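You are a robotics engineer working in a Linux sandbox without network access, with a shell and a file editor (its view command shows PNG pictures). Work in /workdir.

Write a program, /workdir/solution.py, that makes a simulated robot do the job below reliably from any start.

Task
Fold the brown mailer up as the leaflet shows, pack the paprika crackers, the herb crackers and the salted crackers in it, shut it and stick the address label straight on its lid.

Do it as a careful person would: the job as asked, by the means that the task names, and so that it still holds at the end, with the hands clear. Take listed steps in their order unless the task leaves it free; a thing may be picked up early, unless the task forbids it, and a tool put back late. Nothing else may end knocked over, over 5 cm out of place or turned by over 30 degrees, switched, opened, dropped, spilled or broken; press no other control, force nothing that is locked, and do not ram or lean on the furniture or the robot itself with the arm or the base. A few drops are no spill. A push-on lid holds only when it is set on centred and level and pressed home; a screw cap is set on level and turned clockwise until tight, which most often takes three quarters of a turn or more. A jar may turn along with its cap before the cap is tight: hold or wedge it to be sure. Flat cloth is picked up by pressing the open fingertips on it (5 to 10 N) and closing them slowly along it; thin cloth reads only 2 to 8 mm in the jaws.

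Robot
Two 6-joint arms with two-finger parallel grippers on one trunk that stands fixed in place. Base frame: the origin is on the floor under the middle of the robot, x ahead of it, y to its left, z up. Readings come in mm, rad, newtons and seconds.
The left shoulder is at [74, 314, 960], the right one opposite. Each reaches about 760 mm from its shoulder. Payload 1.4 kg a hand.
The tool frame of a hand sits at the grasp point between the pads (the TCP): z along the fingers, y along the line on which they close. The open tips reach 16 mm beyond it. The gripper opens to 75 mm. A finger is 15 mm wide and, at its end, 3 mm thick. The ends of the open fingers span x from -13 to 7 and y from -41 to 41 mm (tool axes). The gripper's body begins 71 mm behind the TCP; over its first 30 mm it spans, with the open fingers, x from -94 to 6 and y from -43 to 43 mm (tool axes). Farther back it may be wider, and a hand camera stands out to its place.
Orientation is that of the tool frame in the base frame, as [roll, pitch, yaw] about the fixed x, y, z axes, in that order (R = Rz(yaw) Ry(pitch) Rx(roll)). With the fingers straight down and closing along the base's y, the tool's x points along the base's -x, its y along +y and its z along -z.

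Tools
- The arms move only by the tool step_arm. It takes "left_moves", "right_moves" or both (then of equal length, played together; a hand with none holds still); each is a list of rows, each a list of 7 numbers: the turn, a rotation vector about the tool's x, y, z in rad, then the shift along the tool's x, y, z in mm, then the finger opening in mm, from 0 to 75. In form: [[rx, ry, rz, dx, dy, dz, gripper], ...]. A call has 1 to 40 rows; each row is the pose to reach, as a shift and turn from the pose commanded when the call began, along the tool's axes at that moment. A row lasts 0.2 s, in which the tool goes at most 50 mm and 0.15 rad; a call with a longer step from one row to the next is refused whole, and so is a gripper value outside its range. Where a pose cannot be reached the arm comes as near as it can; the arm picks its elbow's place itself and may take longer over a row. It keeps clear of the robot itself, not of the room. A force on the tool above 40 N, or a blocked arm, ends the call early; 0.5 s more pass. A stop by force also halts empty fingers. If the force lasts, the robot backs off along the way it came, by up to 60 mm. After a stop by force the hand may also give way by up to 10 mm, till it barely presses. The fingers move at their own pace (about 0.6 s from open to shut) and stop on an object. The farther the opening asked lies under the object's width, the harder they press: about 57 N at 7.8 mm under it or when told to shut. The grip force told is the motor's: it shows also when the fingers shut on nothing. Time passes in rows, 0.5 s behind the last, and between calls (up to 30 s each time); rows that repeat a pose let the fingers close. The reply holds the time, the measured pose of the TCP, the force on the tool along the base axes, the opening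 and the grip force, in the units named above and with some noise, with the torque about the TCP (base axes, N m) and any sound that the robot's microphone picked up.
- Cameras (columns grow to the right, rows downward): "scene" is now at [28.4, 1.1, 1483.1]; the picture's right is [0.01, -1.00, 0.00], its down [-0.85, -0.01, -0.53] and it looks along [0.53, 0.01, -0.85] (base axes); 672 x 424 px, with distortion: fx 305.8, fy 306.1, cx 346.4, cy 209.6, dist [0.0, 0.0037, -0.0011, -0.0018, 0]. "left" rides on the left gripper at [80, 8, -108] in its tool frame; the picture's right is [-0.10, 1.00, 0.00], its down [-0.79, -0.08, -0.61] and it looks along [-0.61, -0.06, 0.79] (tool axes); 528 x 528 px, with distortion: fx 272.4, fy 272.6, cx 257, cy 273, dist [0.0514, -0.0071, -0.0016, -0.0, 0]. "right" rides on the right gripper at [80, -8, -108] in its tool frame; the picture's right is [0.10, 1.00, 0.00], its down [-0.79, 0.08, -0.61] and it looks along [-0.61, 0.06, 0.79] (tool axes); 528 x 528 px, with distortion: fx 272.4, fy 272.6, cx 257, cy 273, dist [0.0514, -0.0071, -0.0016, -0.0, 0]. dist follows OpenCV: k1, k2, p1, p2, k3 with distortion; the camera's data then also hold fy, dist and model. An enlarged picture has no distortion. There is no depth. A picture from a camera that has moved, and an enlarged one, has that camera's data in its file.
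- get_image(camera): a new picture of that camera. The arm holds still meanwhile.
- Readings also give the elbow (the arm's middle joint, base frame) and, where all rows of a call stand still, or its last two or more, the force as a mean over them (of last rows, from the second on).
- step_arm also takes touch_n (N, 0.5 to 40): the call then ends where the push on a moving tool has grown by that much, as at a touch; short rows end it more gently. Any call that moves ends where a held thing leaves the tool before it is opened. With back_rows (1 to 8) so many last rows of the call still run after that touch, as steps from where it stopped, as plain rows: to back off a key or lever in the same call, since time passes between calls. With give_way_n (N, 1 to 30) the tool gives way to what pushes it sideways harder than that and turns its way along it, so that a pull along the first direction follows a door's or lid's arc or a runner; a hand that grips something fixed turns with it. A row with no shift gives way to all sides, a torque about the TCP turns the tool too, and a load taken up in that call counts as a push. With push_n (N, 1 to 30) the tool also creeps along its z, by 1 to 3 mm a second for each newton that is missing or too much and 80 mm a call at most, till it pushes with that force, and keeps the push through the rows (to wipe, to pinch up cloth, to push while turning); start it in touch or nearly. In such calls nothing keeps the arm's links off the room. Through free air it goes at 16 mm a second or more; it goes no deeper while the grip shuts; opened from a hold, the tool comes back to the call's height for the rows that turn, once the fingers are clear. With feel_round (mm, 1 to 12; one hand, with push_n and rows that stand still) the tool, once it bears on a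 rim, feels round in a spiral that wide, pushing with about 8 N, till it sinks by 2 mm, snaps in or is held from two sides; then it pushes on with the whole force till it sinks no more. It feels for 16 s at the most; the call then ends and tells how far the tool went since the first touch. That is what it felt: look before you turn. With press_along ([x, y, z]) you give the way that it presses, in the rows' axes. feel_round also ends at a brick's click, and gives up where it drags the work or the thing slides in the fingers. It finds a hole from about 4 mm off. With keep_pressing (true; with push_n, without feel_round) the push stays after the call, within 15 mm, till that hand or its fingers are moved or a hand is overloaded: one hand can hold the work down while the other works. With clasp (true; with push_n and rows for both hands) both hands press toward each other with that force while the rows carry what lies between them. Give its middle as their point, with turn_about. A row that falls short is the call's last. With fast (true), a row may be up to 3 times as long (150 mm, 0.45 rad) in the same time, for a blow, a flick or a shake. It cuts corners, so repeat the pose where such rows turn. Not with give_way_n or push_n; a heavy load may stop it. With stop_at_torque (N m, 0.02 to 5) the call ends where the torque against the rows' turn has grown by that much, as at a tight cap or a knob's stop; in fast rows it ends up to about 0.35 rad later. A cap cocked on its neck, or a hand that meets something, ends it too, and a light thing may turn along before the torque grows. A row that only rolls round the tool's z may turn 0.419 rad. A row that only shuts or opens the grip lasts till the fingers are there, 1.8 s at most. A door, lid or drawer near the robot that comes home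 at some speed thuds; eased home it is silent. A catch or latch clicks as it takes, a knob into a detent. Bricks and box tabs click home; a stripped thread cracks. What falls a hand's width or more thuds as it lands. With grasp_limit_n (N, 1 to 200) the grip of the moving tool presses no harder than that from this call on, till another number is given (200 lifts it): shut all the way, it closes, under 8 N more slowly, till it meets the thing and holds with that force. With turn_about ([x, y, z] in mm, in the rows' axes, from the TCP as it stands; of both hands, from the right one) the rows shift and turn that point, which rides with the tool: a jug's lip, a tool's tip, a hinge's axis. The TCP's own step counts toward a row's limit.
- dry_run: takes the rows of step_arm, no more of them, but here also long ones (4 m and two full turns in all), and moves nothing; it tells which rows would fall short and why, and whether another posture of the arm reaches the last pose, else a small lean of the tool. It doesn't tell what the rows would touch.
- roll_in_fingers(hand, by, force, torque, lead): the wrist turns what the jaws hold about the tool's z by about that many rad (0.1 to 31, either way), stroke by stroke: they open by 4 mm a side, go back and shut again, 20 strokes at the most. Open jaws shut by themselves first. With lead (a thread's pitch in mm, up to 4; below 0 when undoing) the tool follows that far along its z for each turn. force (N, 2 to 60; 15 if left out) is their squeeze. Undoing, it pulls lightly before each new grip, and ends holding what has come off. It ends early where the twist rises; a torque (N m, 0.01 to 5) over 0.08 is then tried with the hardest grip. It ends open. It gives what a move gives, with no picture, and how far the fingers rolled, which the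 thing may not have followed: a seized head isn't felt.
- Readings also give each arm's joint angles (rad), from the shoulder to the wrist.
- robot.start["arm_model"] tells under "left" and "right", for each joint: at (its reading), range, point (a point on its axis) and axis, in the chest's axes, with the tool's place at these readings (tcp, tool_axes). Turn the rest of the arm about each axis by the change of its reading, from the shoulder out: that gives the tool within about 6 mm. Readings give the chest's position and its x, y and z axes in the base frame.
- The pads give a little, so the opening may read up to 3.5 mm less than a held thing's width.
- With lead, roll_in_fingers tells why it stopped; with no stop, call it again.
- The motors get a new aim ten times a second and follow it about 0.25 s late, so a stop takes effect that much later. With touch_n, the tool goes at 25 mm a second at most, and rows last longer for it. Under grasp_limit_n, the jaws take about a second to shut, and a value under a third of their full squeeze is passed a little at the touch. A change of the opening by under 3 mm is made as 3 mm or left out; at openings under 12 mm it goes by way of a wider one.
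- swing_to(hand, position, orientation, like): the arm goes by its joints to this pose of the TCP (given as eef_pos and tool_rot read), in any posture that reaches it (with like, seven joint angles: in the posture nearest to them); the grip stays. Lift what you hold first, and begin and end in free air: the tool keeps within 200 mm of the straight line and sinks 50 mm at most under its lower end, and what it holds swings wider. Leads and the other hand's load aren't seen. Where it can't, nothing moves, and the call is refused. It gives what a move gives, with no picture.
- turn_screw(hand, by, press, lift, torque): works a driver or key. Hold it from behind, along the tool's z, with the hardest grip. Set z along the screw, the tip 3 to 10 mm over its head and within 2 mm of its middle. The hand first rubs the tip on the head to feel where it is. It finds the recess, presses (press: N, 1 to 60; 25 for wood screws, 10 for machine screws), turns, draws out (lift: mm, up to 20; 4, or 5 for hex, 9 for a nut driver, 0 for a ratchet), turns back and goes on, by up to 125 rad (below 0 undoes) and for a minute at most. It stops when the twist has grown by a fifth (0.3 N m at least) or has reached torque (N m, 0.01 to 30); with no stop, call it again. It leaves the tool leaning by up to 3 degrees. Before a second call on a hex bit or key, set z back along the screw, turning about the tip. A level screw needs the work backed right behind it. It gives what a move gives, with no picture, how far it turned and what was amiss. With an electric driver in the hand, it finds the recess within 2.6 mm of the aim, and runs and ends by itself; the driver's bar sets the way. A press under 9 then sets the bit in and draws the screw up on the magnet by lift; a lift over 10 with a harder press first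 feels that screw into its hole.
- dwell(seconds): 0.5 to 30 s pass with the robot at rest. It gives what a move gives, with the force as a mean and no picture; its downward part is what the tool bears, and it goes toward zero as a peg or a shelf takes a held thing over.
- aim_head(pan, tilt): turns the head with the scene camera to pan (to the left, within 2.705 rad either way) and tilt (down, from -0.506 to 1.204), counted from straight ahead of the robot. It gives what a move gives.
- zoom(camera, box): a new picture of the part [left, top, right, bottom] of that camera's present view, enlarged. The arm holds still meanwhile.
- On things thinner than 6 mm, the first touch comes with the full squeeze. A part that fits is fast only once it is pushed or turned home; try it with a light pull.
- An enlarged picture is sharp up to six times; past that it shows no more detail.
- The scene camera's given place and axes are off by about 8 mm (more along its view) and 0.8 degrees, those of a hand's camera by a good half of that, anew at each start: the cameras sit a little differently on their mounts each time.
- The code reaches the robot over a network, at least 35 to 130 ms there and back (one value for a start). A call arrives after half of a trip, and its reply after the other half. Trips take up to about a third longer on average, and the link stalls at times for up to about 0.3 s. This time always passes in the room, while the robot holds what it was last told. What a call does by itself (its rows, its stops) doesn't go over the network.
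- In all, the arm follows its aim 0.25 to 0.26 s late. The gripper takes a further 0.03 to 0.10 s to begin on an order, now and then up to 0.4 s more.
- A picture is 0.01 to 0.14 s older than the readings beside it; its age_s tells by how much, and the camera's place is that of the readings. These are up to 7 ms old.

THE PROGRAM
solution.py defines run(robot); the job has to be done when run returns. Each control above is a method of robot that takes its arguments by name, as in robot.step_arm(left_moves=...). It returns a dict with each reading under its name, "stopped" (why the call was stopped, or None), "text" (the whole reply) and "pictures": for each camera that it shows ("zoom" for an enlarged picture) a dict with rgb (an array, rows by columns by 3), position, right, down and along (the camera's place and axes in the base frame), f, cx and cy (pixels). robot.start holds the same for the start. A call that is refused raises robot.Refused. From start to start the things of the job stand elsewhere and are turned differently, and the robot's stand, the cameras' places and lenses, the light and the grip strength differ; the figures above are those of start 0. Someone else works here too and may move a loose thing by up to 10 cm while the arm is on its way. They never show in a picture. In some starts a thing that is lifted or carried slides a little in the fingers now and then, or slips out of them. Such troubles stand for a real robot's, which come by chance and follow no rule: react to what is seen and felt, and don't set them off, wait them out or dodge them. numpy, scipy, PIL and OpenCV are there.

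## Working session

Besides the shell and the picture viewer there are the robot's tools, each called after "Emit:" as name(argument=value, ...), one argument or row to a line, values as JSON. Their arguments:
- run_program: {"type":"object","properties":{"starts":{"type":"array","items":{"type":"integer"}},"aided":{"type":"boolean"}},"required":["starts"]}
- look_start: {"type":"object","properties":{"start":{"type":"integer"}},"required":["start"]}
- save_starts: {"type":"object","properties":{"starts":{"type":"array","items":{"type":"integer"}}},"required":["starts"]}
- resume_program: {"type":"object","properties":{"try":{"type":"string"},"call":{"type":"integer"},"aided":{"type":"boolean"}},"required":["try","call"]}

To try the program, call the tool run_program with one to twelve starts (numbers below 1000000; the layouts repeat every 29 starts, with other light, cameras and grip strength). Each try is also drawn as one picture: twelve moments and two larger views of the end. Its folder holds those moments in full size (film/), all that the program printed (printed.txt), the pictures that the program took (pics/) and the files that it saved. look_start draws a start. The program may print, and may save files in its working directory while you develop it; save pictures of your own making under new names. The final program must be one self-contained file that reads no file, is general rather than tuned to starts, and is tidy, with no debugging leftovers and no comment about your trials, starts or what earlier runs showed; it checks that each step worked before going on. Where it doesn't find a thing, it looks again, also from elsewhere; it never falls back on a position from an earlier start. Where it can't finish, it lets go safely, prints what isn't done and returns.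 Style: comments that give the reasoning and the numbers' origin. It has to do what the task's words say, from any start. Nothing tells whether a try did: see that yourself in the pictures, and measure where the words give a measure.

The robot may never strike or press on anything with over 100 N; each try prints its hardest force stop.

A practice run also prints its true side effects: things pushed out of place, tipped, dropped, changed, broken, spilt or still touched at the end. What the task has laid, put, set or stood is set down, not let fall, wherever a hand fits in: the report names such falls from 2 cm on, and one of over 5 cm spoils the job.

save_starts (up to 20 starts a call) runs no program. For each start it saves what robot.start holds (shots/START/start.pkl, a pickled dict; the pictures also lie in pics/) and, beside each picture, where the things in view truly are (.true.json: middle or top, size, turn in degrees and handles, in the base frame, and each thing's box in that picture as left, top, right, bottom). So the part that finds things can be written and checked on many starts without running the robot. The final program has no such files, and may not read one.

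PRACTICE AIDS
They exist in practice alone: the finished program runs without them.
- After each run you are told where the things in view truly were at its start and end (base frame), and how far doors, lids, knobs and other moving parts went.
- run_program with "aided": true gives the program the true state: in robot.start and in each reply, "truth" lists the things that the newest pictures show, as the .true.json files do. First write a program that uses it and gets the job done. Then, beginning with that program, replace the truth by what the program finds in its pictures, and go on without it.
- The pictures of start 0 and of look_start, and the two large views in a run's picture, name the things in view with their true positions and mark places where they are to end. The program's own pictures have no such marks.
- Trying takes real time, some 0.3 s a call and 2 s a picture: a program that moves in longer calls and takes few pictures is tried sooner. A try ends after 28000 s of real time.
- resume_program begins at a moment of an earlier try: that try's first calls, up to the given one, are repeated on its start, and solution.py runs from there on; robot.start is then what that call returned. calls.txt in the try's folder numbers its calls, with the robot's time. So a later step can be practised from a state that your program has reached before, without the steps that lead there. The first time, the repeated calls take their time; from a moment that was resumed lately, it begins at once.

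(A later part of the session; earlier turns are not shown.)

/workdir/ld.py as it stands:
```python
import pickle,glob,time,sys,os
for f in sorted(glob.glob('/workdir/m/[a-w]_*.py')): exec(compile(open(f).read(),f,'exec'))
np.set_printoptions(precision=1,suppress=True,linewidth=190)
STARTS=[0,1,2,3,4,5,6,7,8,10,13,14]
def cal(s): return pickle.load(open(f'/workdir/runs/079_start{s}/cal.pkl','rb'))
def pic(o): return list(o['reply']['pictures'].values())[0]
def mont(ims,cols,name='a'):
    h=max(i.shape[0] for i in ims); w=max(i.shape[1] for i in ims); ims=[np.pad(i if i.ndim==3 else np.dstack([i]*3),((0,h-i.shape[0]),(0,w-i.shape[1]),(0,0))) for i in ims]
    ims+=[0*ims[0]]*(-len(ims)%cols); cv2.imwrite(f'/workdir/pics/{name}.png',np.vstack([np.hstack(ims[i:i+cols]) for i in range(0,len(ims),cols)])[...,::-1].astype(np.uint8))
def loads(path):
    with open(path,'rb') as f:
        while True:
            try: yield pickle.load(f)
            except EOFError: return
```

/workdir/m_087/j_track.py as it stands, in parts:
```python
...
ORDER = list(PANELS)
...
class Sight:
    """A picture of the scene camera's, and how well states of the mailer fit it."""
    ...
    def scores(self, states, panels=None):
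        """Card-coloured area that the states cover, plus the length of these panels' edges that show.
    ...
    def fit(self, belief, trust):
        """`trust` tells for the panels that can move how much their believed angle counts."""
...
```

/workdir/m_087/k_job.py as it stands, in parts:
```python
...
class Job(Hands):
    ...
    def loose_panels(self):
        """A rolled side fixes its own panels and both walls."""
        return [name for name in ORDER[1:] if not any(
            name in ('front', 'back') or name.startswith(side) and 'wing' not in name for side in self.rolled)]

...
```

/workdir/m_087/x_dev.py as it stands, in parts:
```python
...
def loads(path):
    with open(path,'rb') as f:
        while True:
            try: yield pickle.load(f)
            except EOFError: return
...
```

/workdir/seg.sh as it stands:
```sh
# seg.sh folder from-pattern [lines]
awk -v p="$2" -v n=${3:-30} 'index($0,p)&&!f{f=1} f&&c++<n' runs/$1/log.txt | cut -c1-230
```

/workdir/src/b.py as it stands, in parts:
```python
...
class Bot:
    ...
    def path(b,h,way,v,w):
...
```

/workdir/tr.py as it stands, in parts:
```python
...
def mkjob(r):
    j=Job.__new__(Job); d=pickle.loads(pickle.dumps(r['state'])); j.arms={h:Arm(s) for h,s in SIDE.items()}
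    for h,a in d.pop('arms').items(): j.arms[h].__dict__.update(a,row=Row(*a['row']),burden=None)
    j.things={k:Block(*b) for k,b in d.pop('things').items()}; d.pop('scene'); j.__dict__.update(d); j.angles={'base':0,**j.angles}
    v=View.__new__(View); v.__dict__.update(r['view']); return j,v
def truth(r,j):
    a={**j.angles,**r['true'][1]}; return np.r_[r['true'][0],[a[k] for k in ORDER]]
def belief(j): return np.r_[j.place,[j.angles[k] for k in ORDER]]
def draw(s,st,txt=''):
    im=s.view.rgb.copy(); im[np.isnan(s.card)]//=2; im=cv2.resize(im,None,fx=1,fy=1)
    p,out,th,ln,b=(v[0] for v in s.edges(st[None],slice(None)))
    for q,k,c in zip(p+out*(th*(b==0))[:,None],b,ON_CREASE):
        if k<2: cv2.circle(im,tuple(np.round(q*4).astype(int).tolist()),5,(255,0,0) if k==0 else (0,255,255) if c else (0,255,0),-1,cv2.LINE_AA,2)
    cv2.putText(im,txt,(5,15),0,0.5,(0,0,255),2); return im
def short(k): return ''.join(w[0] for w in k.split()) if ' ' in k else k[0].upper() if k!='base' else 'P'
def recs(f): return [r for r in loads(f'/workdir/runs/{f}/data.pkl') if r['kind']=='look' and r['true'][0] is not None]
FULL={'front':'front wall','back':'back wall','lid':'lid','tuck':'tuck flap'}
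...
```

```bash
cd /workdir && for s in 67 68; do bash seg.sh 087_start$s "===== pack cracker box 2" 42 | cut -c1-200 | grep -v "^  cost"| head -36; echo; done; grep -h "INJAWS\|LABEL \[" runs/087_start*/log.txt; grep "rt=\|ri=" runs/087_start60/log.txt | cut -c1-200 | tail -8
```

```text
===== pack cracker box 2 call 257 t 529 wall 1495 [471.5 -40.1 -24.1]
258 LOOK _run_code/pack_one 0.3s sh0.96  moved [ 0.1  0.  -0. ] err [ 0.8 -1.1 -0.1] 
260 BOX herb False [-128.9  361.     4.   104.1] err [4.4 5.1 1. ]
261 BOX salted False [-57.4 383.8   4.  110.1] err [5.  4.7 1. ]
262 534s pick_box/move x9 L(-130,366,66) e(0,-1,-2) F(-1,0,0) w62.4   
264 536s pack_one/pick_box x5 L(-139,362,11) e(-1,0,-1) F(1,-1,0) w62.4 herb(-204,348,13|-74,0)  
265 540s pack_one/pick_box x2 L(-139,362,11) e(-4,-3,-4) F(-1,0,1) w0.0   
TROUBLE pack cracker box 2 the left hand has not got what it should hold
267 541s recover/back_off x1 L(-139,362,11) e(-4,-3,-4) F(-1,0,0) w0.0   
268 542s recover/back_off x3 L(-139,362,11) e(-4,-3,-4) F(0,0,0) w0.0   
269 544s recover/back_off x4 L(-130,323,68) e(-1,0,-1) F(2,0,-1) w0.0   
270 546s recover/move x9 L(-232,367,342) e(-1,-1,4) F(-1,0,-2) w0.0   
271 547s recover/move x1 R(67,-352,337) e(-1,-3,5) F(0,-1,1) w0.0   
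272 LOOK _run_code/recover 0.3s sh0.96  moved [-0.  0.  0.] err [ 0.8 -1.1 -0.1] ri 90>90(86) rt 89>89(92) rfe 89>89(89) ro 89>89(89) rbe 90>90(89) li 89>89(88) lt 89>89(90) lfe 90>90(89) lo 90>90(89)
===== pack cracker box 2 call 272 t 547 wall 1531 [471.5 -40.  -24.1]
273 LOOK _run_code/pack_one 0.3s sh0.96  moved [-0.1  0.  -0. ] err [ 0.6 -1.1 -0.1] 
275 BOX herb False [-207.5  350.5    4.   107.1] err [4.3 4.7 1. ]
276 BOX salted False [-57.5 383.9   4.  110.1] err [4.8 4.8 1. ]
277 552s pick_box/move x10 L(-209,355,66) e(-1,0,-1) F(0,0,1) w62.0   
279 553s pack_one/pick_box x5 L(-207,354,11) e(0,-1,-1) F(-1,0,1) w62.0   
280 556s pack_one/pick_box x2 L(-207,354,11) e(0,-1,-1) F(0,1,1) w41.3   
281 557s pack_one/pick_box x3 L(-207,354,71) e(0,-1,0) F(0,0,-1) w41.3 herb(-203,349,74|-73,0)  
282 562s approach/move x17 L(-16,-48,112) e(-3,1,-4) F(-2,1,0) w41.3 herb(-22,-47,110|0,7)  
283 STAYS approach/stays_put True [ 0.1  0.2 -0.1] 0.92
284 564s pack_one/set_in x5 L(9,-48,27) e(-2,0,-1) F(-1,0,1) w41.3 herb(3,-50,29|-1,7)  
285 566s pack_one/set_in x5 L(9,-48,12) e(-3,-1,-1) F(0,0,2) w41.3 herb(2,-50,14|-1,7)  
286 569s pack_one/set_in x12 L(-31,-48,107) e(0,-1,-1) F(1,-1,-1) w47.6 papri(4,0,12|-1,0) herb(4,-52,12|0,0)  
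287 572s park/move x13 L(-232,367,342) e(0,0,5) F(0,0,0) w47.6   
288 LOOK pack_one/check_packed 0.2s sh0.95  moved [ 1.6  2.5 -0.2] err [ 1.2 -0.6  0.7] 
289 BOX paprika True [ 2.9 -0.5  2.8 -0.6] err [4.4 2.8 1. ]
290 BOX herb True [  2.3 -51.2   2.8  -0.6] err [4.9 3.9 0. ]
===== pack cracker box 3 call 290 t 572 wall 1593 [473.  -37.5 -24.4]
291 LOOK _run_code/pack_one 0.3s sh0.96  moved [-0.1 -0.  -0. ] err [ 1.1 -0.6  0.7] 
293 BOX salted False [-59.6 380.7   4.  110.4] err [4.9 4.8 1. ]
294 576s pick_box/move x10 L(-61,385,66) e(0,-1,-1) F(-3,0,0) w62.4 off(-1,0,-1) tilt 0  
296 578s pack_one/pick_box x5 L(-60,383,11) e(-1,-1,0) F(0,1,1) w62.4   

===== pack cracker box 2 call 238 t 504 wall 1409 [442.1  24.7 -19.8]
239 LOOK _run_code/pack_one 0.3s sh0.96  moved [0.  0.2 0. ] err [ 1.4 -0.7 -0.7] 
241 BOX herb False [-129.7  272.2    4.   106.8] err [-2.6  4.9  1. ]
242 BOX salted False [-59.5 297.8   4.  -68.2] err [-2.9  5.1  0. ]
243 508s pick_box/move x11 L(-131,277,66) e(2,-2,-1) F(0,0,0) w62.2   
245 510s pack_one/pick_box x5 L(-130,276,11) e(1,0,-1) F(0,1,0) w62.2   
246 512s pack_one/pick_box x2 L(-130,276,11) e(0,-1,-2) F(0,0,3) w41.1   
247 514s pack_one/pick_box x4 L(-129,276,72) e(0,0,0) F(-1,1,0) w23.1 herb(-124,271,12|-75,0)  STOP stopped in row 4 (left hand): the held thing left the tool; the commanded pose is now the 
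TROUBLE pack cracker box 2 the arm was stopped: stopped in row 4 (left hand): the held thing left the tool; the commanded pose is now the measured one
249 515s recover/back_off x1 L(-129,276,72) e(-1,0,0) F(-1,1,0) w11.2   
250 517s recover/back_off x3 L(-129,276,72) e(-1,0,0) F(0,-1,0) w46.2   
251 518s recover/back_off x4 L(-118,237,129) e(0,0,0) F(1,0,0) w46.2   
252 521s recover/move x11 L(-155,328,338) e(-2,0,2) F(0,-1,-1) w46.2   
254 523s recover/move x1 R(103,-399,340) e(1,0,-2) F(0,1,0) w0.0   
256 LOOK _run_code/recover 0.3s sh0.96  moved [0.  0.1 0. ] err [ 1.5 -0.7 -0.6] ri 89>89(86) rt 89>89(92) rfe 89>89(89) ro 89>89(89) rbe 90>90(89) li 89>89(87) rw -5>-5(-5) lt 89>89(92) lbe 90>90(89)
===== pack cracker box 2 call 256 t 523 wall 1450 [442.1  24.9 -19.8]
257 LOOK _run_code/pack_one 0.3s sh0.96  moved [-0.1  0.  -0. ] err [ 1.4 -0.7 -0.7] 
259 BOX herb False [-126.5  271.7    4.   105.8] err [-2.7  4.4  1. ]
260 BOX salted False [-59.4 297.7   4.  -68.2] err [-2.8  5.1  0. ]
261 528s pick_box/move x11 L(-128,277,66) e(-1,0,-1) F(0,1,0) w62.6   
263 529s pack_one/pick_box x5 L(-127,275,11) e(-1,-2,-1) F(1,0,0) w62.6   
264 532s pack_one/pick_box x2 L(-127,275,11) e(-2,-2,-3) F(0,-1,1) w41.1   
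265 533s pack_one/pick_box x3 L(-127,275,71) e(-1,0,0) F(0,-1,-1) w41.1 herb(-125,271,75|-74,0)  
266 538s approach/move x17 L(-16,-48,112) e(-3,1,-2) F(-1,0,0) w41.5 herb(-21,-46,112|0,7)  
267 STAYS approach/stays_put True [ 0.3 -0.2  0. ] 0.92
268 540s pack_one/set_in x5 L(9,-48,27) e(-3,1,-3) F(-2,1,0) w41.5 herb(3,-46,26|0,7)  
269 541s pack_one/set_in x5 L(9,-48,12) e(-3,0,-2) F(-2,0,1) w41.5 herb(3,-48,13|-1,7)  
270 544s pack_one/set_in x12 L(-31,-48,107) e(-1,0,0) F(1,0,0) w47.3 off(-1,2,1) tilt 0 papri(-2,4,11|-1,0) herb(4,-49,11|-1,0)  
271 547s park/move x11 L(-155,328,338) e(-3,2,1) F(0,-1,0) w47.3   
272 LOOK pack_one/check_packed 0.3s sh0.96  moved [ 0.9  1.7 -0.1] err [ 1.3 -0.9 -0.7] 
273 BOX paprika True [-4.3  4.7  2.8 -0.1] err [-1.5  4.5  1. ]
274 BOX herb True [  3.3 -48.2   2.8  -3.1] err [-0.3  5.2 -2. ]
===== pack cracker box 3 call 274 t 547 wall 1510 [443.   26.6 -19.9]
275 LOOK _run_code/pack_one 0.3s sh0.96  moved [-0.1  0.  -0. ] err [ 1.3 -0.9 -0.7] 
277 BOX salted False [-60.1 295.7   4.  -68.1] err [-2.8  5.1  0. ]
278 552s pick_box/move x16 L(-58,291,66) e(-3,0,-1) F(-2,-1,0) w62.6 off(-2,0,1) tilt 0  

352 INJAWS [-8.2 -0.1  0.6]
371 LABEL [ 11.8 -22.7  -0.6]
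420 INJAWS [-7.8  1.   1.1]
436 INJAWS [-7.2 -2.4  1.5]
455 LABEL [  9.9 -22.1  -0.4]
349 INJAWS [-7.9  1.   1.9]
368 LABEL [ 12.3 -22.8  -1.1]
159 310s raise_flap/lift_flap x4 R(0,-185,56) e(-1,-3,-7) F(-1,-1,-1) w0.0 L(-63,45,31) e(0,0,0) F(-1,0,6) w2.5 ro=24 rt=9 ri=8 off(1,0,1) tilt 0  
161 315s raise_flap/lift_flap x8 R(0,-220,85) e(-4,-2,-4) F(1,0,-1) w0.0 rfe=72 ro=41 rt=1 ri=1  
202 421s roll_over/fold_top x10 R(-5,-79,50) e(-2,-7,-4) F(-2,-2,3) w56.0 rt=98 ri=10 rbe=89 off(-2,1,0) tilt 0  
203 425s g/fold_inner_down x11 R(0,-86,24) e(0,0,0) F(-1,-1,1) w23.5 ri=62 off(1,2,0) tilt 0  STOP stopped in row 11 (right hand): the held thing left the tool; the commanded pose is now th
205 428s roll_over/seat x9 R(-5,-94,17) e(3,3,8) F(1,1,1) w9.0 rt=70 ri=109  
206 431s roll_over/seat x9 R(-5,-94,10) e(-1,3,7) F(-1,0,20) w9.2 rt=80 ri=99 heard: click, click 
209 440s roll_over/seat x12 R(-10,-93,59) e(-8,-3,-1) F(0,-1,18) w0.0 ri=96  
```

```bash
cd /workdir && bash seg.sh 087_start60 "===== roll side wall 2" 22 | cut -c1-200 | tail -14; grep -h "roll_over/seat x1[1-4] .(-10" runs/087_start*/log.txt | cut -c1-150; grep -h "LABEL \[" runs/085_start*/log.txt; grep -h "close_lid x1[12] \|close_lid x8 " runs/087_start{59,60,65,67,68,69,72}/log.txt | cut -c1-220; grep -c STOP runs/087_start*/log.txt | tr '\n' ' '
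```

```text
195 405s roll_second/bear x6 L(-8,95,28) e(0,-2,-2) F(-2,-1,10) w8.7   
196 LOOK roll_side/roll_second 0.5s sh0.93  moved [-1.5 -2.4 -0.4] err [ 2.8  1.1 -0.4] ro 23>20(32)
197 409s push_wing_back/move x12 R(15,-130,122) e(-1,0,-1) F(-1,0,0) w0.0 off(-3,-2,0) tilt 1  
198 413s roll_over/push_wing_back x13 R(25,-132,122) e(0,0,-1) F(0,0,0) w0.0 rw=-2  
199 415s stand_flap_up/move x3 R(-5,-224,75) e(0,-2,0) F(1,0,0) w0.0   
200 416s roll_over/stand_flap_up x4 R(-5,-196,30) e(-1,-3,-2) F(0,-2,1) w0.0 ro=22  
201 419s roll_over/stand_flap_up x9 R(-5,-121,87) e(0,-2,-3) F(-1,-2,1) w56.0 rfe=89 ro=89  
202 421s roll_over/fold_top x10 R(-5,-79,50) e(-2,-7,-4) F(-2,-2,3) w56.0 rt=98 ri=10 rbe=89 off(-2,1,0) tilt 0  
203 425s g/fold_inner_down x11 R(0,-86,24) e(0,0,0) F(-1,-1,1) w23.5 ri=62 off(1,2,0) tilt 0  STOP stopped in row 11 (right hand): the held thing left the tool; the commanded pose is now th
204 426s g/fold_inner_down x2 L(-8,98,28) e(3,0,-3) F(2,0,8) w8.7   
205 428s roll_over/seat x9 R(-5,-94,17) e(3,3,8) F(1,1,1) w9.0 rt=70 ri=109  
206 431s roll_over/seat x9 R(-5,-94,10) e(-1,3,7) F(-1,0,20) w9.2 rt=80 ri=99 heard: click, click 
207 434s roll_over/seat x12 R(-5,-94,85) e(0,-2,-2) F(0,-2,0) w36.1   
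208 437s roll_over/seat x9 R(-10,-93,68) e(-4,-3,-5) F(1,2,1) w0.0   
187 373s roll_over/seat x11 L(-10,93,59) e(-2,0,-2) F(-1,1,18) w0.0 li=86 lt=94  
229 466s roll_over/seat x11 R(-10,-93,59) e(-5,-3,-1) F(-2,-1,20) w0.0 ri=86 rt=94  
187 395s roll_over/seat x11 R(-10,-93,59) e(-3,0,-1) F(-2,1,18) w0.0 rt=94 ri=86  
211 454s roll_over/seat x11 L(-10,93,59) e(-6,3,-2) F(-2,0,18) w0.0 li=86 lt=94  
187 384s roll_over/seat x11 L(-10,93,59) e(-4,-2,-2) F(0,0,19) w0.0 li=86 lt=94  
209 440s roll_over/seat x12 R(-10,-93,59) e(-8,-3,-1) F(0,-1,18) w0.0 ri=96  
186 383s roll_over/seat x11 L(-10,93,59) e(-2,0,-2) F(-1,0,17) w0.0 li=86 lt=94  
228 476s roll_over/seat x11 R(-10,-93,59) e(-3,-1,-2) F(1,0,17) w0.0 rt=94 ri=86  
182 387s roll_over/seat x11 R(-10,-93,59) e(-3,0,-2) F(-1,1,19) w0.0 rt=94 ri=86  
203 437s roll_over/seat x11 L(-10,93,59) e(-4,1,-2) F(0,2,18) w0.0 lt=94 li=86  
187 394s roll_over/seat x11 L(-10,93,59) e(-2,-1,-3) F(-2,1,17) w0.0 li=86 lt=94 L=1  
235 494s roll_over/seat x12 R(-10,-93,59) e(-2,-3,1) F(0,-2,21) w0.0 ri=86 rt=94  
197 417s roll_over/seat x11 L(-10,93,59) e(-3,0,-3) F(-1,0,16) w0.0 li=86 lt=94  
216 463s roll_over/seat x11 R(-10,-93,59) e(-3,-1,-1) F(0,-1,19) w0.0 ri=86 rt=94  
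186 382s roll_over/seat x12 R(-10,-93,59) e(-4,0,-2) F(0,-1,16) w0.0 ri=85 rt=94  
206 431s roll_over/seat x12 L(-10,93,59) e(-2,1,0) F(0,2,19) w0.0 li=86 lt=94  
187 376s roll_over/seat x12 L(-10,93,59) e(-3,0,-1) F(0,0,16) w0.0 li=86 lt=94  
208 427s roll_over/seat x12 R(-10,-93,59) e(-2,0,-3) F(-1,0,17) w0.0 rt=94 ri=86  
363 LABEL [  1.6 -19.3  10.2]
373 LABEL [  1.4 -19.3  10.1]
371 LABEL [ -1.6 -20.2   4.9]
374 LABEL [  0.8 -26.2  -0.3]
366 LABEL [  4.  -22.6  -0.1]
374 LABEL [ -1.1 -21.4   1.1]
373 LABEL [  3.2 -20.2  -1. ]
323 657s shut/close_lid x11 R(-38,-12,111) e(-2,-2,-4) F(2,1,1) w56.6 L=54 T=64  
327 669s shut/close_lid x11 R(-65,-12,47) e(0,-5,-4) F(-1,-1,9) w74.9 L(79,-12,42) e(-9,-1,-2) F(-1,0,0) w0.0 L=91 T=88 off(-8,-3,2) tilt 0 papri(5,3,12|-1,0) herb(3,-48,12|0,0) salte(1,49,12|-1,0)  
328 671s shut/close_lid x8 R(-65,-12,117) e(3,-1,1) F(0,-1,-1) w74.9   
330 651s shut/close_lid x11 R(-38,-12,114) e(-2,-2,-4) F(1,1,1) w57.4 L=55 T=60  
334 662s shut/close_lid x11 R(-65,-12,47) e(-1,-4,-5) F(-1,0,8) w74.8 L(79,-12,42) e(0,-1,0) F(-1,0,1) w0.0 L=91 T=88 off(-12,-1,2) tilt 0 papri(4,-9,12|1,0) herb(2,-54,12|-1,0) salte(5,45,12|0,0)  
335 664s shut/close_lid x8 R(-65,-12,117) e(1,-2,0) F(0,0,-1) w74.5   
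328 663s shut/close_lid x11 R(-38,-12,114) e(-2,-3,-3) F(1,1,1) w56.8 L=53 T=59  
332 674s shut/close_lid x11 R(-65,-12,47) e(-1,-5,-4) F(-1,-1,8) w75.0 L(79,-12,42) e(2,1,0) F(-1,1,1) w0.0 L=91 T=88 off(-12,-2,2) tilt 0 papri(3,5,12|-2,0) herb(3,-47,12|-1,0) salte(5,53,12|-1,0)  
333 676s shut/close_lid x8 R(-65,-12,117) e(2,-2,2) F(0,0,0) w75.0   
412 802s shut/close_lid x11 R(-38,-12,113) e(-2,-2,-1) F(1,-1,1) w56.6 L=54 T=59  
416 814s shut/close_lid x11 R(-65,-12,47) e(3,-8,-4) F(0,-1,9) w74.9 L(79,-12,42) e(-6,0,-4) F(-1,1,1) w0.0 L=91 T=88 off(-7,-3,1) tilt 0 papri(3,-8,11|0,0) herb(2,-54,11|0,0) salte(0,48,11|-2,0)  
417 816s shut/close_lid x8 R(-65,-12,117) e(2,-2,0) F(1,1,-1) w74.9   
343 679s shut/close_lid x11 R(-38,-12,114) e(-2,-2,-4) F(2,1,1) w57.5 L=54 T=61  
347 689s shut/close_lid x11 R(-65,-12,47) e(-1,-4,-4) F(0,0,9) w74.8 L(79,-12,42) e(-1,1,-1) F(-1,0,0) w0.0 L=91 T=88 off(-12,-2,2) tilt 0 papri(-7,4,11|1,0) herb(3,-50,11|-1,0) salte(2,52,11|0,0)  
348 691s shut/close_lid x8 R(-65,-12,117) e(2,-2,0) F(0,0,-1) w74.5   
325 639s shut/close_lid x11 R(-38,-12,113) e(-3,-2,-4) F(1,0,1) w57.4 L=55 T=60  
329 649s shut/close_lid x11 R(-65,-12,47) e(0,-5,-4) F(0,0,9) w75.0 L(79,-12,42) e(1,0,-1) F(0,0,0) w0.0 L=91 T=88 off(-11,-3,1) tilt 0 papri(1,-7,12|1,0) herb(1,-50,12|1,0) salte(2,47,12|0,0)  
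330 651s shut/close_lid x8 R(-65,-12,117) e(1,-2,-1) F(0,1,-1) w74.9   
327 626s shut/close_lid x11 R(-38,-12,114) e(-3,-1,-3) F(2,1,1) w56.7 L=54 T=61  
331 636s shut/close_lid x11 R(-65,-12,47) e(-2,-5,-5) F(-2,-1,9) w74.9 L(79,-12,42) e(0,1,0) F(-2,1,0) w0.0 L=91 T=88 off(-13,-3,2) tilt 0 papri(5,48,11|0,0) herb(2,-6,11|0,0) salte(1,-51,11|0,0)  
332 639s shut/close_lid x8 R(-65,-12,117) e(0,-3,1) F(0,0,-1) w74.9   
runs/087_start58/log.txt:0 runs/087_start59/log.txt:2 runs/087_start60/log.txt:1 runs/087_start62/log.txt:1 runs/087_start63/log.txt:0 runs/087_start64/log.txt:0 runs/087_start65/log.txt:0 runs/087_start67/log.txt:3 runs/087_start68/log.txt:1 runs/087_start69/log.txt:0 runs/087_start71/log.txt:2 runs/087_start72/log.txt:1 
```

```bash
cd /workdir && cat m/f_plan.py; cat fake.py; cat ed.py; grep -h STOP runs/08[57]_start*/log.txt | cut -c1-60,120-260 | head -20
```

```text
# ------------------------------------------------------------------ planning

class Rehearsal:
    """Stands in for the job while some work is run through: it moves nothing and notes the poses."""

    def __init__(self, job):
        self.angles, self.holds, self.rolled = dict(job.angles), dict(job.holds), set(job.rolled)
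        self.lead, self.arms = job.lead, {hand: Arm(side) for hand, side in SIDE.items()}
        self.tray_room = 0  # how far the card has to be from the tray
        self.aims = {hand: job.aim(hand) for hand in SIDE if job.holds[hand]}
        self.moments, self.lids = [dict(self.aims)], [lid_block(self.angles)]
        self.edge_line = -OVERHANG_AT * X, Y

    def aim(self, hand):
        return loaded(self.aims[hand])

    def move(self, hand, way=None):
        self.aims.pop(hand, None)
        if way:
            self.go({hand: [way]})

    def go(self, ways, *pace, **options):
        for k in range(max(len(way) for way in ways.values())):
            for hand, way in ways.items():
                self.aims[hand] = filled(way[min(k, len(way) - 1)], self.aims.get(hand, at(opening=40)))
            noted = self.moments[-1]
            if any(hand not in noted or norm(way.P - noted[hand].P) + 60 * norm(way.R - noted[hand].R).max()
                   + 1.5 * norm(way.load - noted[hand].load) > 12 for hand, way in self.aims.items()):
                self.moments.append(dict(self.aims))
                self.lids.append(lid_block(self.angles))

    def release(self):
        self.aims, self.holds = {}, dict.fromkeys(SIDE)

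    park = release

    def sense(self, *anything):
        """There is nothing to see, feel or hear in a rehearsal, and all goes well."""
        return True

    def width(self, hand):
        return 0

    def label_in_jaws(self, hand):
        return np.zeros(3)

    look = stays_put = expect_grip = expect_at = hears_click = sense


def lid_block(angles):
    """The lid with its flaps as an obstacle, in the mailer's frame."""
    R, t = folded(angles)['lid']
    return Block(R @ [195, 0, 0] + t, R, np.array([80, 130, 2]))


def shortfall(value, wanted):
    return np.maximum(0, wanted - value) ** 2


def best_place(job, work, places=None):
    """The place for the mailer at which work(job) has the most reach and room, and what is still lacking there."""
    rehearsal = Rehearsal(job)
    work(rehearsal)
    if places is not None:
        return cheapest(job, rehearsal, places)

    def on_table(where):
        return where[where[:, 0] - WALL_X * cos(where[:, 2]) - SIDE_Y * np.abs(sin(where[:, 2])) > job.edge_x]
    places = grid(np.arange(300, 481, 20), job.place[1] + np.arange(-120, 121, 20), np.arange(-50, 51, 10))
    rough = cheapest(job, rehearsal, on_table(places))[0]
    return cheapest(job, rehearsal, on_table(np.vstack([rough + grid((-10, 0, 10), (-10, 0, 10), (-5, 0, 5)), job.place])))


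def cheapest(job, rehearsal, places):
    def in_room(points, where):
        return np.c_[where[:, :2], np.full(len(where), job.table_z)][:, None] + points @ transposed(rot(Z, where[:, 2]))

    # The card has to stay 15 mm from other things, also on its way.
    cost = 0.05 * norm(places[:, :2] - job.place[:2]) + 0.2 * np.abs(places[:, 2] - job.place[2])
    for share, angles in ((0.35, job.angles), (0.7, job.angles), (1, job.angles), (1, rehearsal.angles)):
        card = in_room(card_points(angles, ['base'])[::4], job.place + share * (places - job.place))
        gap = np.min([block_gap(card, block).min(1) for block in job.things.values()], 0)
        cost += 2 * shortfall(gap, 15 * share) + 1000 * (gap < 0)
    if 'tray' in job.things:
        above_tray = job.things['tray']._replace(half=TRAY / 2 + 300 * Z)
        cost += 0.1 * shortfall(block_gap(card, above_tray).min(1), rehearsal.tray_room)
    # Joints should stay 0.3 rad from their limits.
    moments, joints = rehearsal.moments, {}
    used = {hand: np.array([hand in moment for moment in moments]) for hand in SIDE}
    ways = {hand: [moment[hand] for moment in moments if hand in moment] for hand in SIDE if used[hand].any()}
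    kept = np.argsort(cost)[:600]
    places, cost = places[kept], cost[kept]
    for hand, way in ways.items():
        joints[hand], room = job.arms[hand].solve(in_room(np.array([w.P for w in way]), places),
                                                  rot(Z, places[:, 2])[:, None] @ np.array([w.R for w in way]))
        cost += 3000 * shortfall(room.min(1), 0.3) + 3000 * shortfall(room.min(1), 0.1)
    # The arms' clearance is dear to compute, so the places are taken in the order of their cost so far.
    best = None, np.inf
    for batch in np.array_split(np.argsort(cost), len(cost) // 25 + 1):
        if cost[batch[0]] >= best[1]:
            break
        balls = {hand: job.arms[hand].balls(joints[hand][batch], [w.opening for w in way]) for hand, way in ways.items()}
        total = cost[batch] + sum(0.5 * shortfall(job.things_gap(b).min(1), 22) for b in balls.values())
        for hand, way in ways.items():
            loads = 1.25 * np.array([w.load for w in way]).reshape(-1, 2, 3)  # a second try presses harder
            wrench = (loads @ transposed(rot(Z, places[batch, 2]))[:, None]).reshape(len(batch), -1, 6)
            gaps = job.arms[hand].trunk_gap(joints[hand][batch], [w.opening for w in way], wrench)
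            total += 0.5 * shortfall(gaps.min(1) - job.margin, 24)
            # The wrist may brush the standing lid, but not push it over.
            lids = [lid for lid, moment in zip(rehearsal.lids, moments) if hand in moment]
            wrist = (balls[hand][..., -9:, :] - in_room(np.zeros((1, 3)), places[batch])[:, None]) \
                @ rot(Z, places[batch, 2])[:, None]
            gaps = block_gap(wrist, Block(np.array([lid.centre for lid in lids])[:, None],
                                          np.array([lid.axes for lid in lids]), lids[0].half)) - RADII[-9:]
            total += 0.04 * shortfall(gaps.min((1, 2)), 0)
        both = used['left'] & used['right']
        if both.any():
            total += 0.3 * shortfall(arms_gap(*(balls[hand][:, both[used[hand]]] for hand in SIDE)).min(1), 15)
        best = min(best, (places[batch[total.argmin()]], total.min()), key=lambda pair: pair[1])
    return best


def route(job, hand, stations):
    """Waypoints through (fingertip point, card points) stations that keep the hand clear and turn it little."""
    leans = leaning(*(grid(range(40, 181, 20), (25, 40, 52), range(-180, 180, 20)) * [SIDE[hand], 1, 1]).T)
    turn = np.degrees(np.arccos(np.clip((leans.reshape(-1, 9) @ leans.reshape(-1, 9).T - 1) / 2, -1, 1)))
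    total, came_from = np.zeros(len(leans)), []
    for P, card in stations:
        q, room = job.arms[hand].solve(job.origin + job.axes @ P, job.axes @ leans)
        gap = np.full(len(leans), -50.0)
        gap[room > 0.12] = job.clearance(hand, q[room > 0.12], 0, card[norm(card - P) < 150])
        onward = total[:, None] + turn ** 2 / 100 + turn / 10
        came_from.append(onward.argmin(0))
        total = onward.min(0) + shortfall(gap, 12)
    chosen = [total.argmin()]
    for before in came_from[:0:-1]:
        chosen.insert(0, before[chosen[0]])
    return [at(P, leans[k], 0) for (P, _), k in zip(stations, chosen)]


exec(open('ld.py').read())
import json,traceback
EDGE=dict(zip(range(15),[335,285,335,285,285,285,335,285,235,335,235,285,285,335,335]))
LAB=[(492,-350,-90),(424,-404,-94),(420,-218,-96),(426,-414,-91),(426,-313,-87),(442,-450,-90),(455,-264,-96),(401,-464,-95),(392,-450,-90),(443,-384,-73),(378,-371,-82),(411,-412,-89),(386,-326,-77),(481,-458,-88),(422,-237,-91)]
BL=[(451,-2,13),(408,-48,-3),(477,116,8),(434,-57,4),(426,41,-11),(450,-120,0),(477,101,15),(409,-101,22),(393,-52,4),(451,20,-8),(350,-6,4),(387,-7,13),(426,37,7),(455,-81,-6),(468,118,5)]
class R0:
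    Refused=KeyError
    def __init__(s,k): s.start=pickle.load(open(f'shots/{k}/start.pkl','rb'))
_cheap=cheapest
class Fake(Job):
    def setup(s,k):
        T=json.load(open(glob.glob(f'shots/{k}/pics/*scene*.true.json')[0])); T=T if isinstance(T,list) else T.get('things',T)
        s.bx={t['name'].split()[0]:np.array([*t['centre'][:2],744,t['yaw']]) for t in T if 'crackers' in t['name']}
        s.place=np.array(BL[k],float); s.edge_x=EDGE[k]; s.lab=np.array(LAB[k])+[0,0,90.]; s.eyes=True; s.t=0; s.out=[]; s.mm=0; s.progress=1
        d=s.bx['salted']-s.bx['paprika']; s.things['tray']=Block(np.r_[s.bx['herb'][:2],751],rot(Z,np.degrees(np.arctan2(d[1],d[0]))),TRAY/2); s.locate_feeder(s.lab)
        s.things['leaflet']=Block(np.array([(s.card()@s.axes.T+s.origin)[:,0].max()+145,s.place[1],890]),np.eye(3),np.array([100,240,150]))
        for h,a in s.arms.items(): a.rest_at(park_joints(a.side),75)
        s.lead=choose_lead(s)
    def look(s,*d): s.t+=.7
    def expect_grip(s,*a): s.heard+='click'
    def expect_at(s,*a): pass
    def stays_put(s): return True
    def label_in_jaws(s,h): return np.zeros(3)
    def width(s,h): return 9
    def overview(s): pass
    def locate_tray(s): pass
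    def check_packed(s): pass
    def find_label_on_lid(s): s.ll=getattr(s,'ll',0)+1; return s.place if s.ll>1 else None
    def find_box(s,n): return s.bx[n]
    def find_box_below(s,n,b): return b
    def find_label(s): return s.lab
    def carry(s,*a): super().carry(*a); s.out.append('->(%d,%d,%d)'%tuple(s.place))
    def joints_for(s,h,w):
        try: q=super().joints_for(h,w)
        except Trouble: s.note('REACH',0); return s.arms[h].row.q
        e=np.degrees(norm(log_rot(s.arms[h].pose(q)[1]@(s.axes@w.R).T)))
        if e>3: s.note('limit',-e)
        return q
    def note(s,what,v):
        f=[x.name for x in traceback.extract_stack() if x.filename[-10:] in('g_walls.py','h_sides.py','/i_pack.py') and x.name not in('take','let_go','bring','bring_and','<lambda>','bear','work')]
        k=what+'@'+(f[-1] if f else '?'); s.worst[k]=min(s.worst.get(k,99),v)
    def send(s,rows,opt):
        s.heard+='click'; n=len(next(iter(rows.values()))); s.t+=.2*n+.6; B={}
        for h,a in s.arms.items():
            r=rows.get(h,[a.row]*n); B[h]=a.balls(np.array([x.q for x in r]),[x.opening for x in r]); a.row=r[-1]
            if h in rows:
                for k,bl in dict(s.things,trunk=TRUNK).items():
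                    g=(block_gap(B[h],bl)-RADII).min()
                    if g<(15 if k=='trunk' else 4) and not (k=='tray' and len(s.rolled)==2) : s.note(k,g)
                g=(np.where(NEAR_TIP,99,block_gap(B[h],Block(np.array([s.edge_x+400,0,700]),np.eye(3),np.array([400,900,40]))))-RADII).min()
                if g<3: s.note('table',g)
        g=arms_gap(B['left'],B['right']).min()
        if g<3: s.note('arms',g)
        for h,r in rows.items():
            g=(block_gap(arm_balls(SIDE[h],np.array([x.command for x in r]),[x.opening for x in r]),TRUNK)-RADII).min()
            if g<14: s.note('GUARD',g)
        s.reply=dict(s.reply,stopped=None); return n
_pull=pull_closer
def pull_closer(job,box): _pull(job,box); box[0]-=np.clip(box[0]-535,40,130)-14; job.out.append('PULL')
def cheapest(job,r,p):
    x=_cheap(job,r,p); job.cost=x[1]; return x
_bp=best_place
def best_place(job,work,places=None):
    x=_bp(job,work,places)
    if x[1]>60 or os.environ.get("ALL"):
        r=Rehearsal(job); work(r); pl=x[0]; A=rot(Z,pl[2]); O=np.r_[pl[:2],740]; o=[]; BB={}
        for h in SIDE:
            idx=[i for i,m in enumerate(r.moments) if h in m]; W=[r.moments[i][h] for i in idx]
            if not W: continue
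            q,room=job.arms[h].solve(O+np.array([w.P for w in W])@A.T,A@np.array([w.R for w in W])); i=room.argmin(); m=np.minimum(q[i]-LOWEST,HIGHEST-q[i])
            if room[i]<.2: o.append('%s:j%s=%.2f@%d/%d'%(h[0],m.argmin() if m.min()<=room[i]+1e-6 else 'E',room[i],idx[i],len(r.moments)))
            B=job.arms[h].balls(q,[w.opening for w in W]); BB[h]=dict(zip(idx,B))
            for k,bl in dict(job.things,trunk=TRUNK).items():
                g=(block_gap(B,bl)-RADII).min(1)
                if g.min()<14: o.append('%s:%s=%d@%d'%(h[0],k,g.min(),idx[g.argmin()]))
        if len(BB)==2:
            g={i:arms_gap(BB['left'][i],BB['right'][i]) for i in BB['left'] if i in BB['right']}
            if g and min(g.values())<5: o.append('arms=%d@%d'%(min(g.values()),min(g,key=g.get)))
        for ang in (job.angles,r.angles):
          for k,bl in job.things.items():
            g=block_gap(card_points(ang)@A.T+O,bl).min()
            if g<10: o.append('card:%s=%d'%(k,g))
        job.out.append('[%d %s]'%(x[1],' '.join(dict.fromkeys(o))))
    return x
for k in (range(15) if len(sys.argv)<2 else map(int,sys.argv[1:])):
    j=Fake(R0(k)); j.setup(k); print('== layout',k,BL[k],'edge',EDGE[k],'label',LAB[k]); c0=time.process_time()
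    for it in range(int(os.environ.get("N",22))):
        if j.progress>=len(j.steps()): break
        name,work,_=j.steps()[j.progress]; j.worst={}; j.out=[]; t=j.t; c=time.process_time(); work(j); j.progress+=bool(j.steps()[j.progress][2])
        if j.out or j.worst: print('  %-12s %3ds+%2d'%(' '.join(w[:5] for w in name.split() if w!='the')[:16],j.t-t,time.process_time()-c),*j.out,*['%s=%d'%x for x in j.worst.items()])
    print('  total %d s + cpu %d'%(j.t,time.process_time()-c0))
def sub(f,a,b):
    s=open(f).read(); assert s.count(a)==1,(f,a,s.count(a)); open(f,'w').write(s.replace(a,b))
def between(f,a,b,new):
    s=open(f).read(); i=s.index(a); j=s.index(b,i) if b else len(s); open(f,'w').write(s[:i]+new+s[j:])
A,B,C,V,E,F,G,H,I,J,K,D=['m/'+n+'.py' for n in 'a_geom b_mailer c_motion d_vision e_calib f_plan g_walls h_sides i_pack j_track k_job x_dev'.split()]
321 655s shut/close_lid x13 R(-31,-18,82) e(0,0,0) F(0,-1,2)-2,-2,4) tilt 0 papri(4,2,11|-1,0) salte(4,48,11|-1,0)  STOP stopped in row 13 (right hand): the held thing left the tool; the commanded pose
237 476s pack_one/pick_box x5 L(79,276,27) e(0,0,0) F(-4,0,-26|-1,155) herb(75,286,12|86,0)  STOP stopped in row 5 (left hand): the arm was blocked; the commanded pose is now the measured 
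    if s.gauge is not None: log('%d %.0fs %s x%d'%(s.robot.nOP '+s.reply['stopped'][:90] if s.reply['stopped'] else '',*[k for k in s.reply if 'out of reach' in k])
210 447s recover/let_go x7 L(-7,97,7) e(0,0,0) F(0,1,-1) w20the force on the tool passed its limit at 40 N (the readings
329 663s shut/close_lid x13 R(-31,-17,82) e(0,0,0) F(-1,0,2)4,-52,12|-1,0) salte(0,48,12|0,0)  STOP stopped in row 13 (right hand): the held thing left the tool; the commanded pose is now th
332 662s shut/close_lid x13 R(-34,-16,74) e(0,0,0) F(-1,0,0),-1,3) tilt 0 papri(1,1,11|-1,0) herb(1,-50,11|-2,0) salte(3,46,11|-1,0)  STOP stopped in row 13 (right hand): the held thing left the tool; 
325 665s shut/close_lid x11 R(-32,-18,81) e(0,0,0) F(-1,-1,2 in row 1 (right hand): the held thing left the tool; the commanded pose is now the
316 638s fold_lid_flaps/fold_tuck x12 R(-28,-18,105) e(0,0,0off(4,1,1) tilt 0 papri(2,6,12|-2,0) herb(5,-45,12|0,0) salte(2,51,12|0,0)  STOP stopped in row 12 (right hand): the held thing left the tool
332 673s shut/close_lid x13 R(-29,-17,84) e(0,0,0) F(-1,0,1),-2,3) tilt 0 papri(0,6,12|-1,0) herb(3,-46,12|1,0)  STOP stopped in row 13 (right hand): the held thing left the tool; the commanded pose is
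311 611s fold_lid_flaps/fold_tuck x12 R(-27,-17,104) e(0,0,0off(4,-1,0) tilt 1 papri(5,-6,13|2,1) herb(2,-50,13|2,1) salte(4,47,13|1,1)  STOP stopped in row 12 (right hand): the held thing left the too
312 613s fold_lid_flaps/fold_tuck x4 R(-25,-16,104) e(0,0,0)1) tilt 1 papri(5,-6,12|2,1) herb(2,-50,12|2,1)  STOP stopped in row 3 (right hand): the held thing left the tool; the commanded pose is now 
313 614s fold_lid_flaps/fold_tuck x4 R(-23,-16,105) e(0,0,0)(10,1,2) tilt 1 papri(5,-6,13|1,1) herb(1,-50,13|1,1) salte(4,47,13|0,1)  STOP stopped in row 3 (right hand): the held thing left the tool; t
314 616s fold_lid_flaps/fold_tuck x4 R(-21,-16,106) e(0,0,0),2,2) tilt 2 papri(4,-6,14|2,2) herb(1,-50,14|2,2) salte(3,47,14|1,2)  STOP stopped in row 3 (right hand): the held thing left the tool; the 
331 651s shut/close_lid x13 R(-28,-18,85) e(0,0,0) F(-1,0,3)1,-1,3) tilt 0 papri(3,-7,12|1,0) herb(0,-51,12|1,0) salte(2,50,12|0,0)  STOP stopped in row 13 (right hand): the held thing left the tool; t
202 432s g/fold_inner_down x11 L(-2,88,20) e(0,0,0) F(-1,1,011 (left hand): the held thing left the tool; the commanded pose is now the
326 666s shut/close_lid x13 R(-34,-17,79) e(0,0,0) F(-2,0,1),-1,3) tilt 0 papri(4,3,11|-1,0) herb(1,-48,11|0,0)  STOP stopped in row 13 (right hand): the held thing left the tool; the commanded pose is
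203 425s g/fold_inner_down x11 R(0,-86,24) e(0,0,0) F(-1,-1,ight hand): the held thing left the tool; the commanded pose is now th
195 404s recover/back_off x4 L(-47,91,70) e(0,0,0) F(0,1,1) d in row 4 (left hand): the held thing left the tool; the commanded pose is now the 
204 430s recover/back_off x1 R(-4,-86,16) e(0,0,0) F(1,0,0) held thing left the tool; the commanded pose is now the
400 778s fold_lid_flaps/fold_tuck x11 R(-27,-16,106) e(0,0,0ff(7,1,-1) tilt 1 papri(5,-7,14|1,1) herb(3,-52,14|0,1) salte(2,46,14|-1,1)  STOP stopped in row 11 (right hand): the held thing left the too
```

```bash
cd /workdir && cat > q7.py <<'E'
exec(open('tr.py').read())
ims=[]
for f in sorted(glob.glob('runs/08[57]_start*')):
    if not os.path.exists(f+'/data.pkl'): continue
    for r in loads(f+'/data.pkl'):
        if r['kind']=='look' and r['where'].endswith('/shut'):
            j,v=mkjob(r); s=Sight(v,j); t=truth(r,j); b=belief(j); b[:3]=r['got'][0]
            li,ti=3+ORDER.index('lid'),3+ORDER.index('tuck'); out=[]; c=time.process_time()
            trust={n:12 if n in('lid','tuck') else 60 for n in j.loose_panels()}
            sts=[]
            for L,T in ((90,89),(52,30),(66,30),(78,20)):
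                x=b.copy(); x[li],x[ti]=L,T; x=s.fit(x,trust); sts.append(x); out.append('(%d,%d: %d)'%(x[li],x[ti],s.scores(x[None])[0]))
            print(f[5:],r['n'],'true',t[li].round(),t[ti].round(),*out,'%.1fs'%(time.process_time()-c))
            if t[li]<85: ims+=[draw(s,sts[0]),draw(s,sts[1])]
mont(ims,2)
E
python3 q7.py
```

```text
Traceback (most recent call last):
  File "/workdir/q7.py", line 15, in <module>
    mont(ims,2)
    ~~~~^^^^^^^
  File "<string>", line 8, in mont
ValueError: max() iterable argument is empty
```

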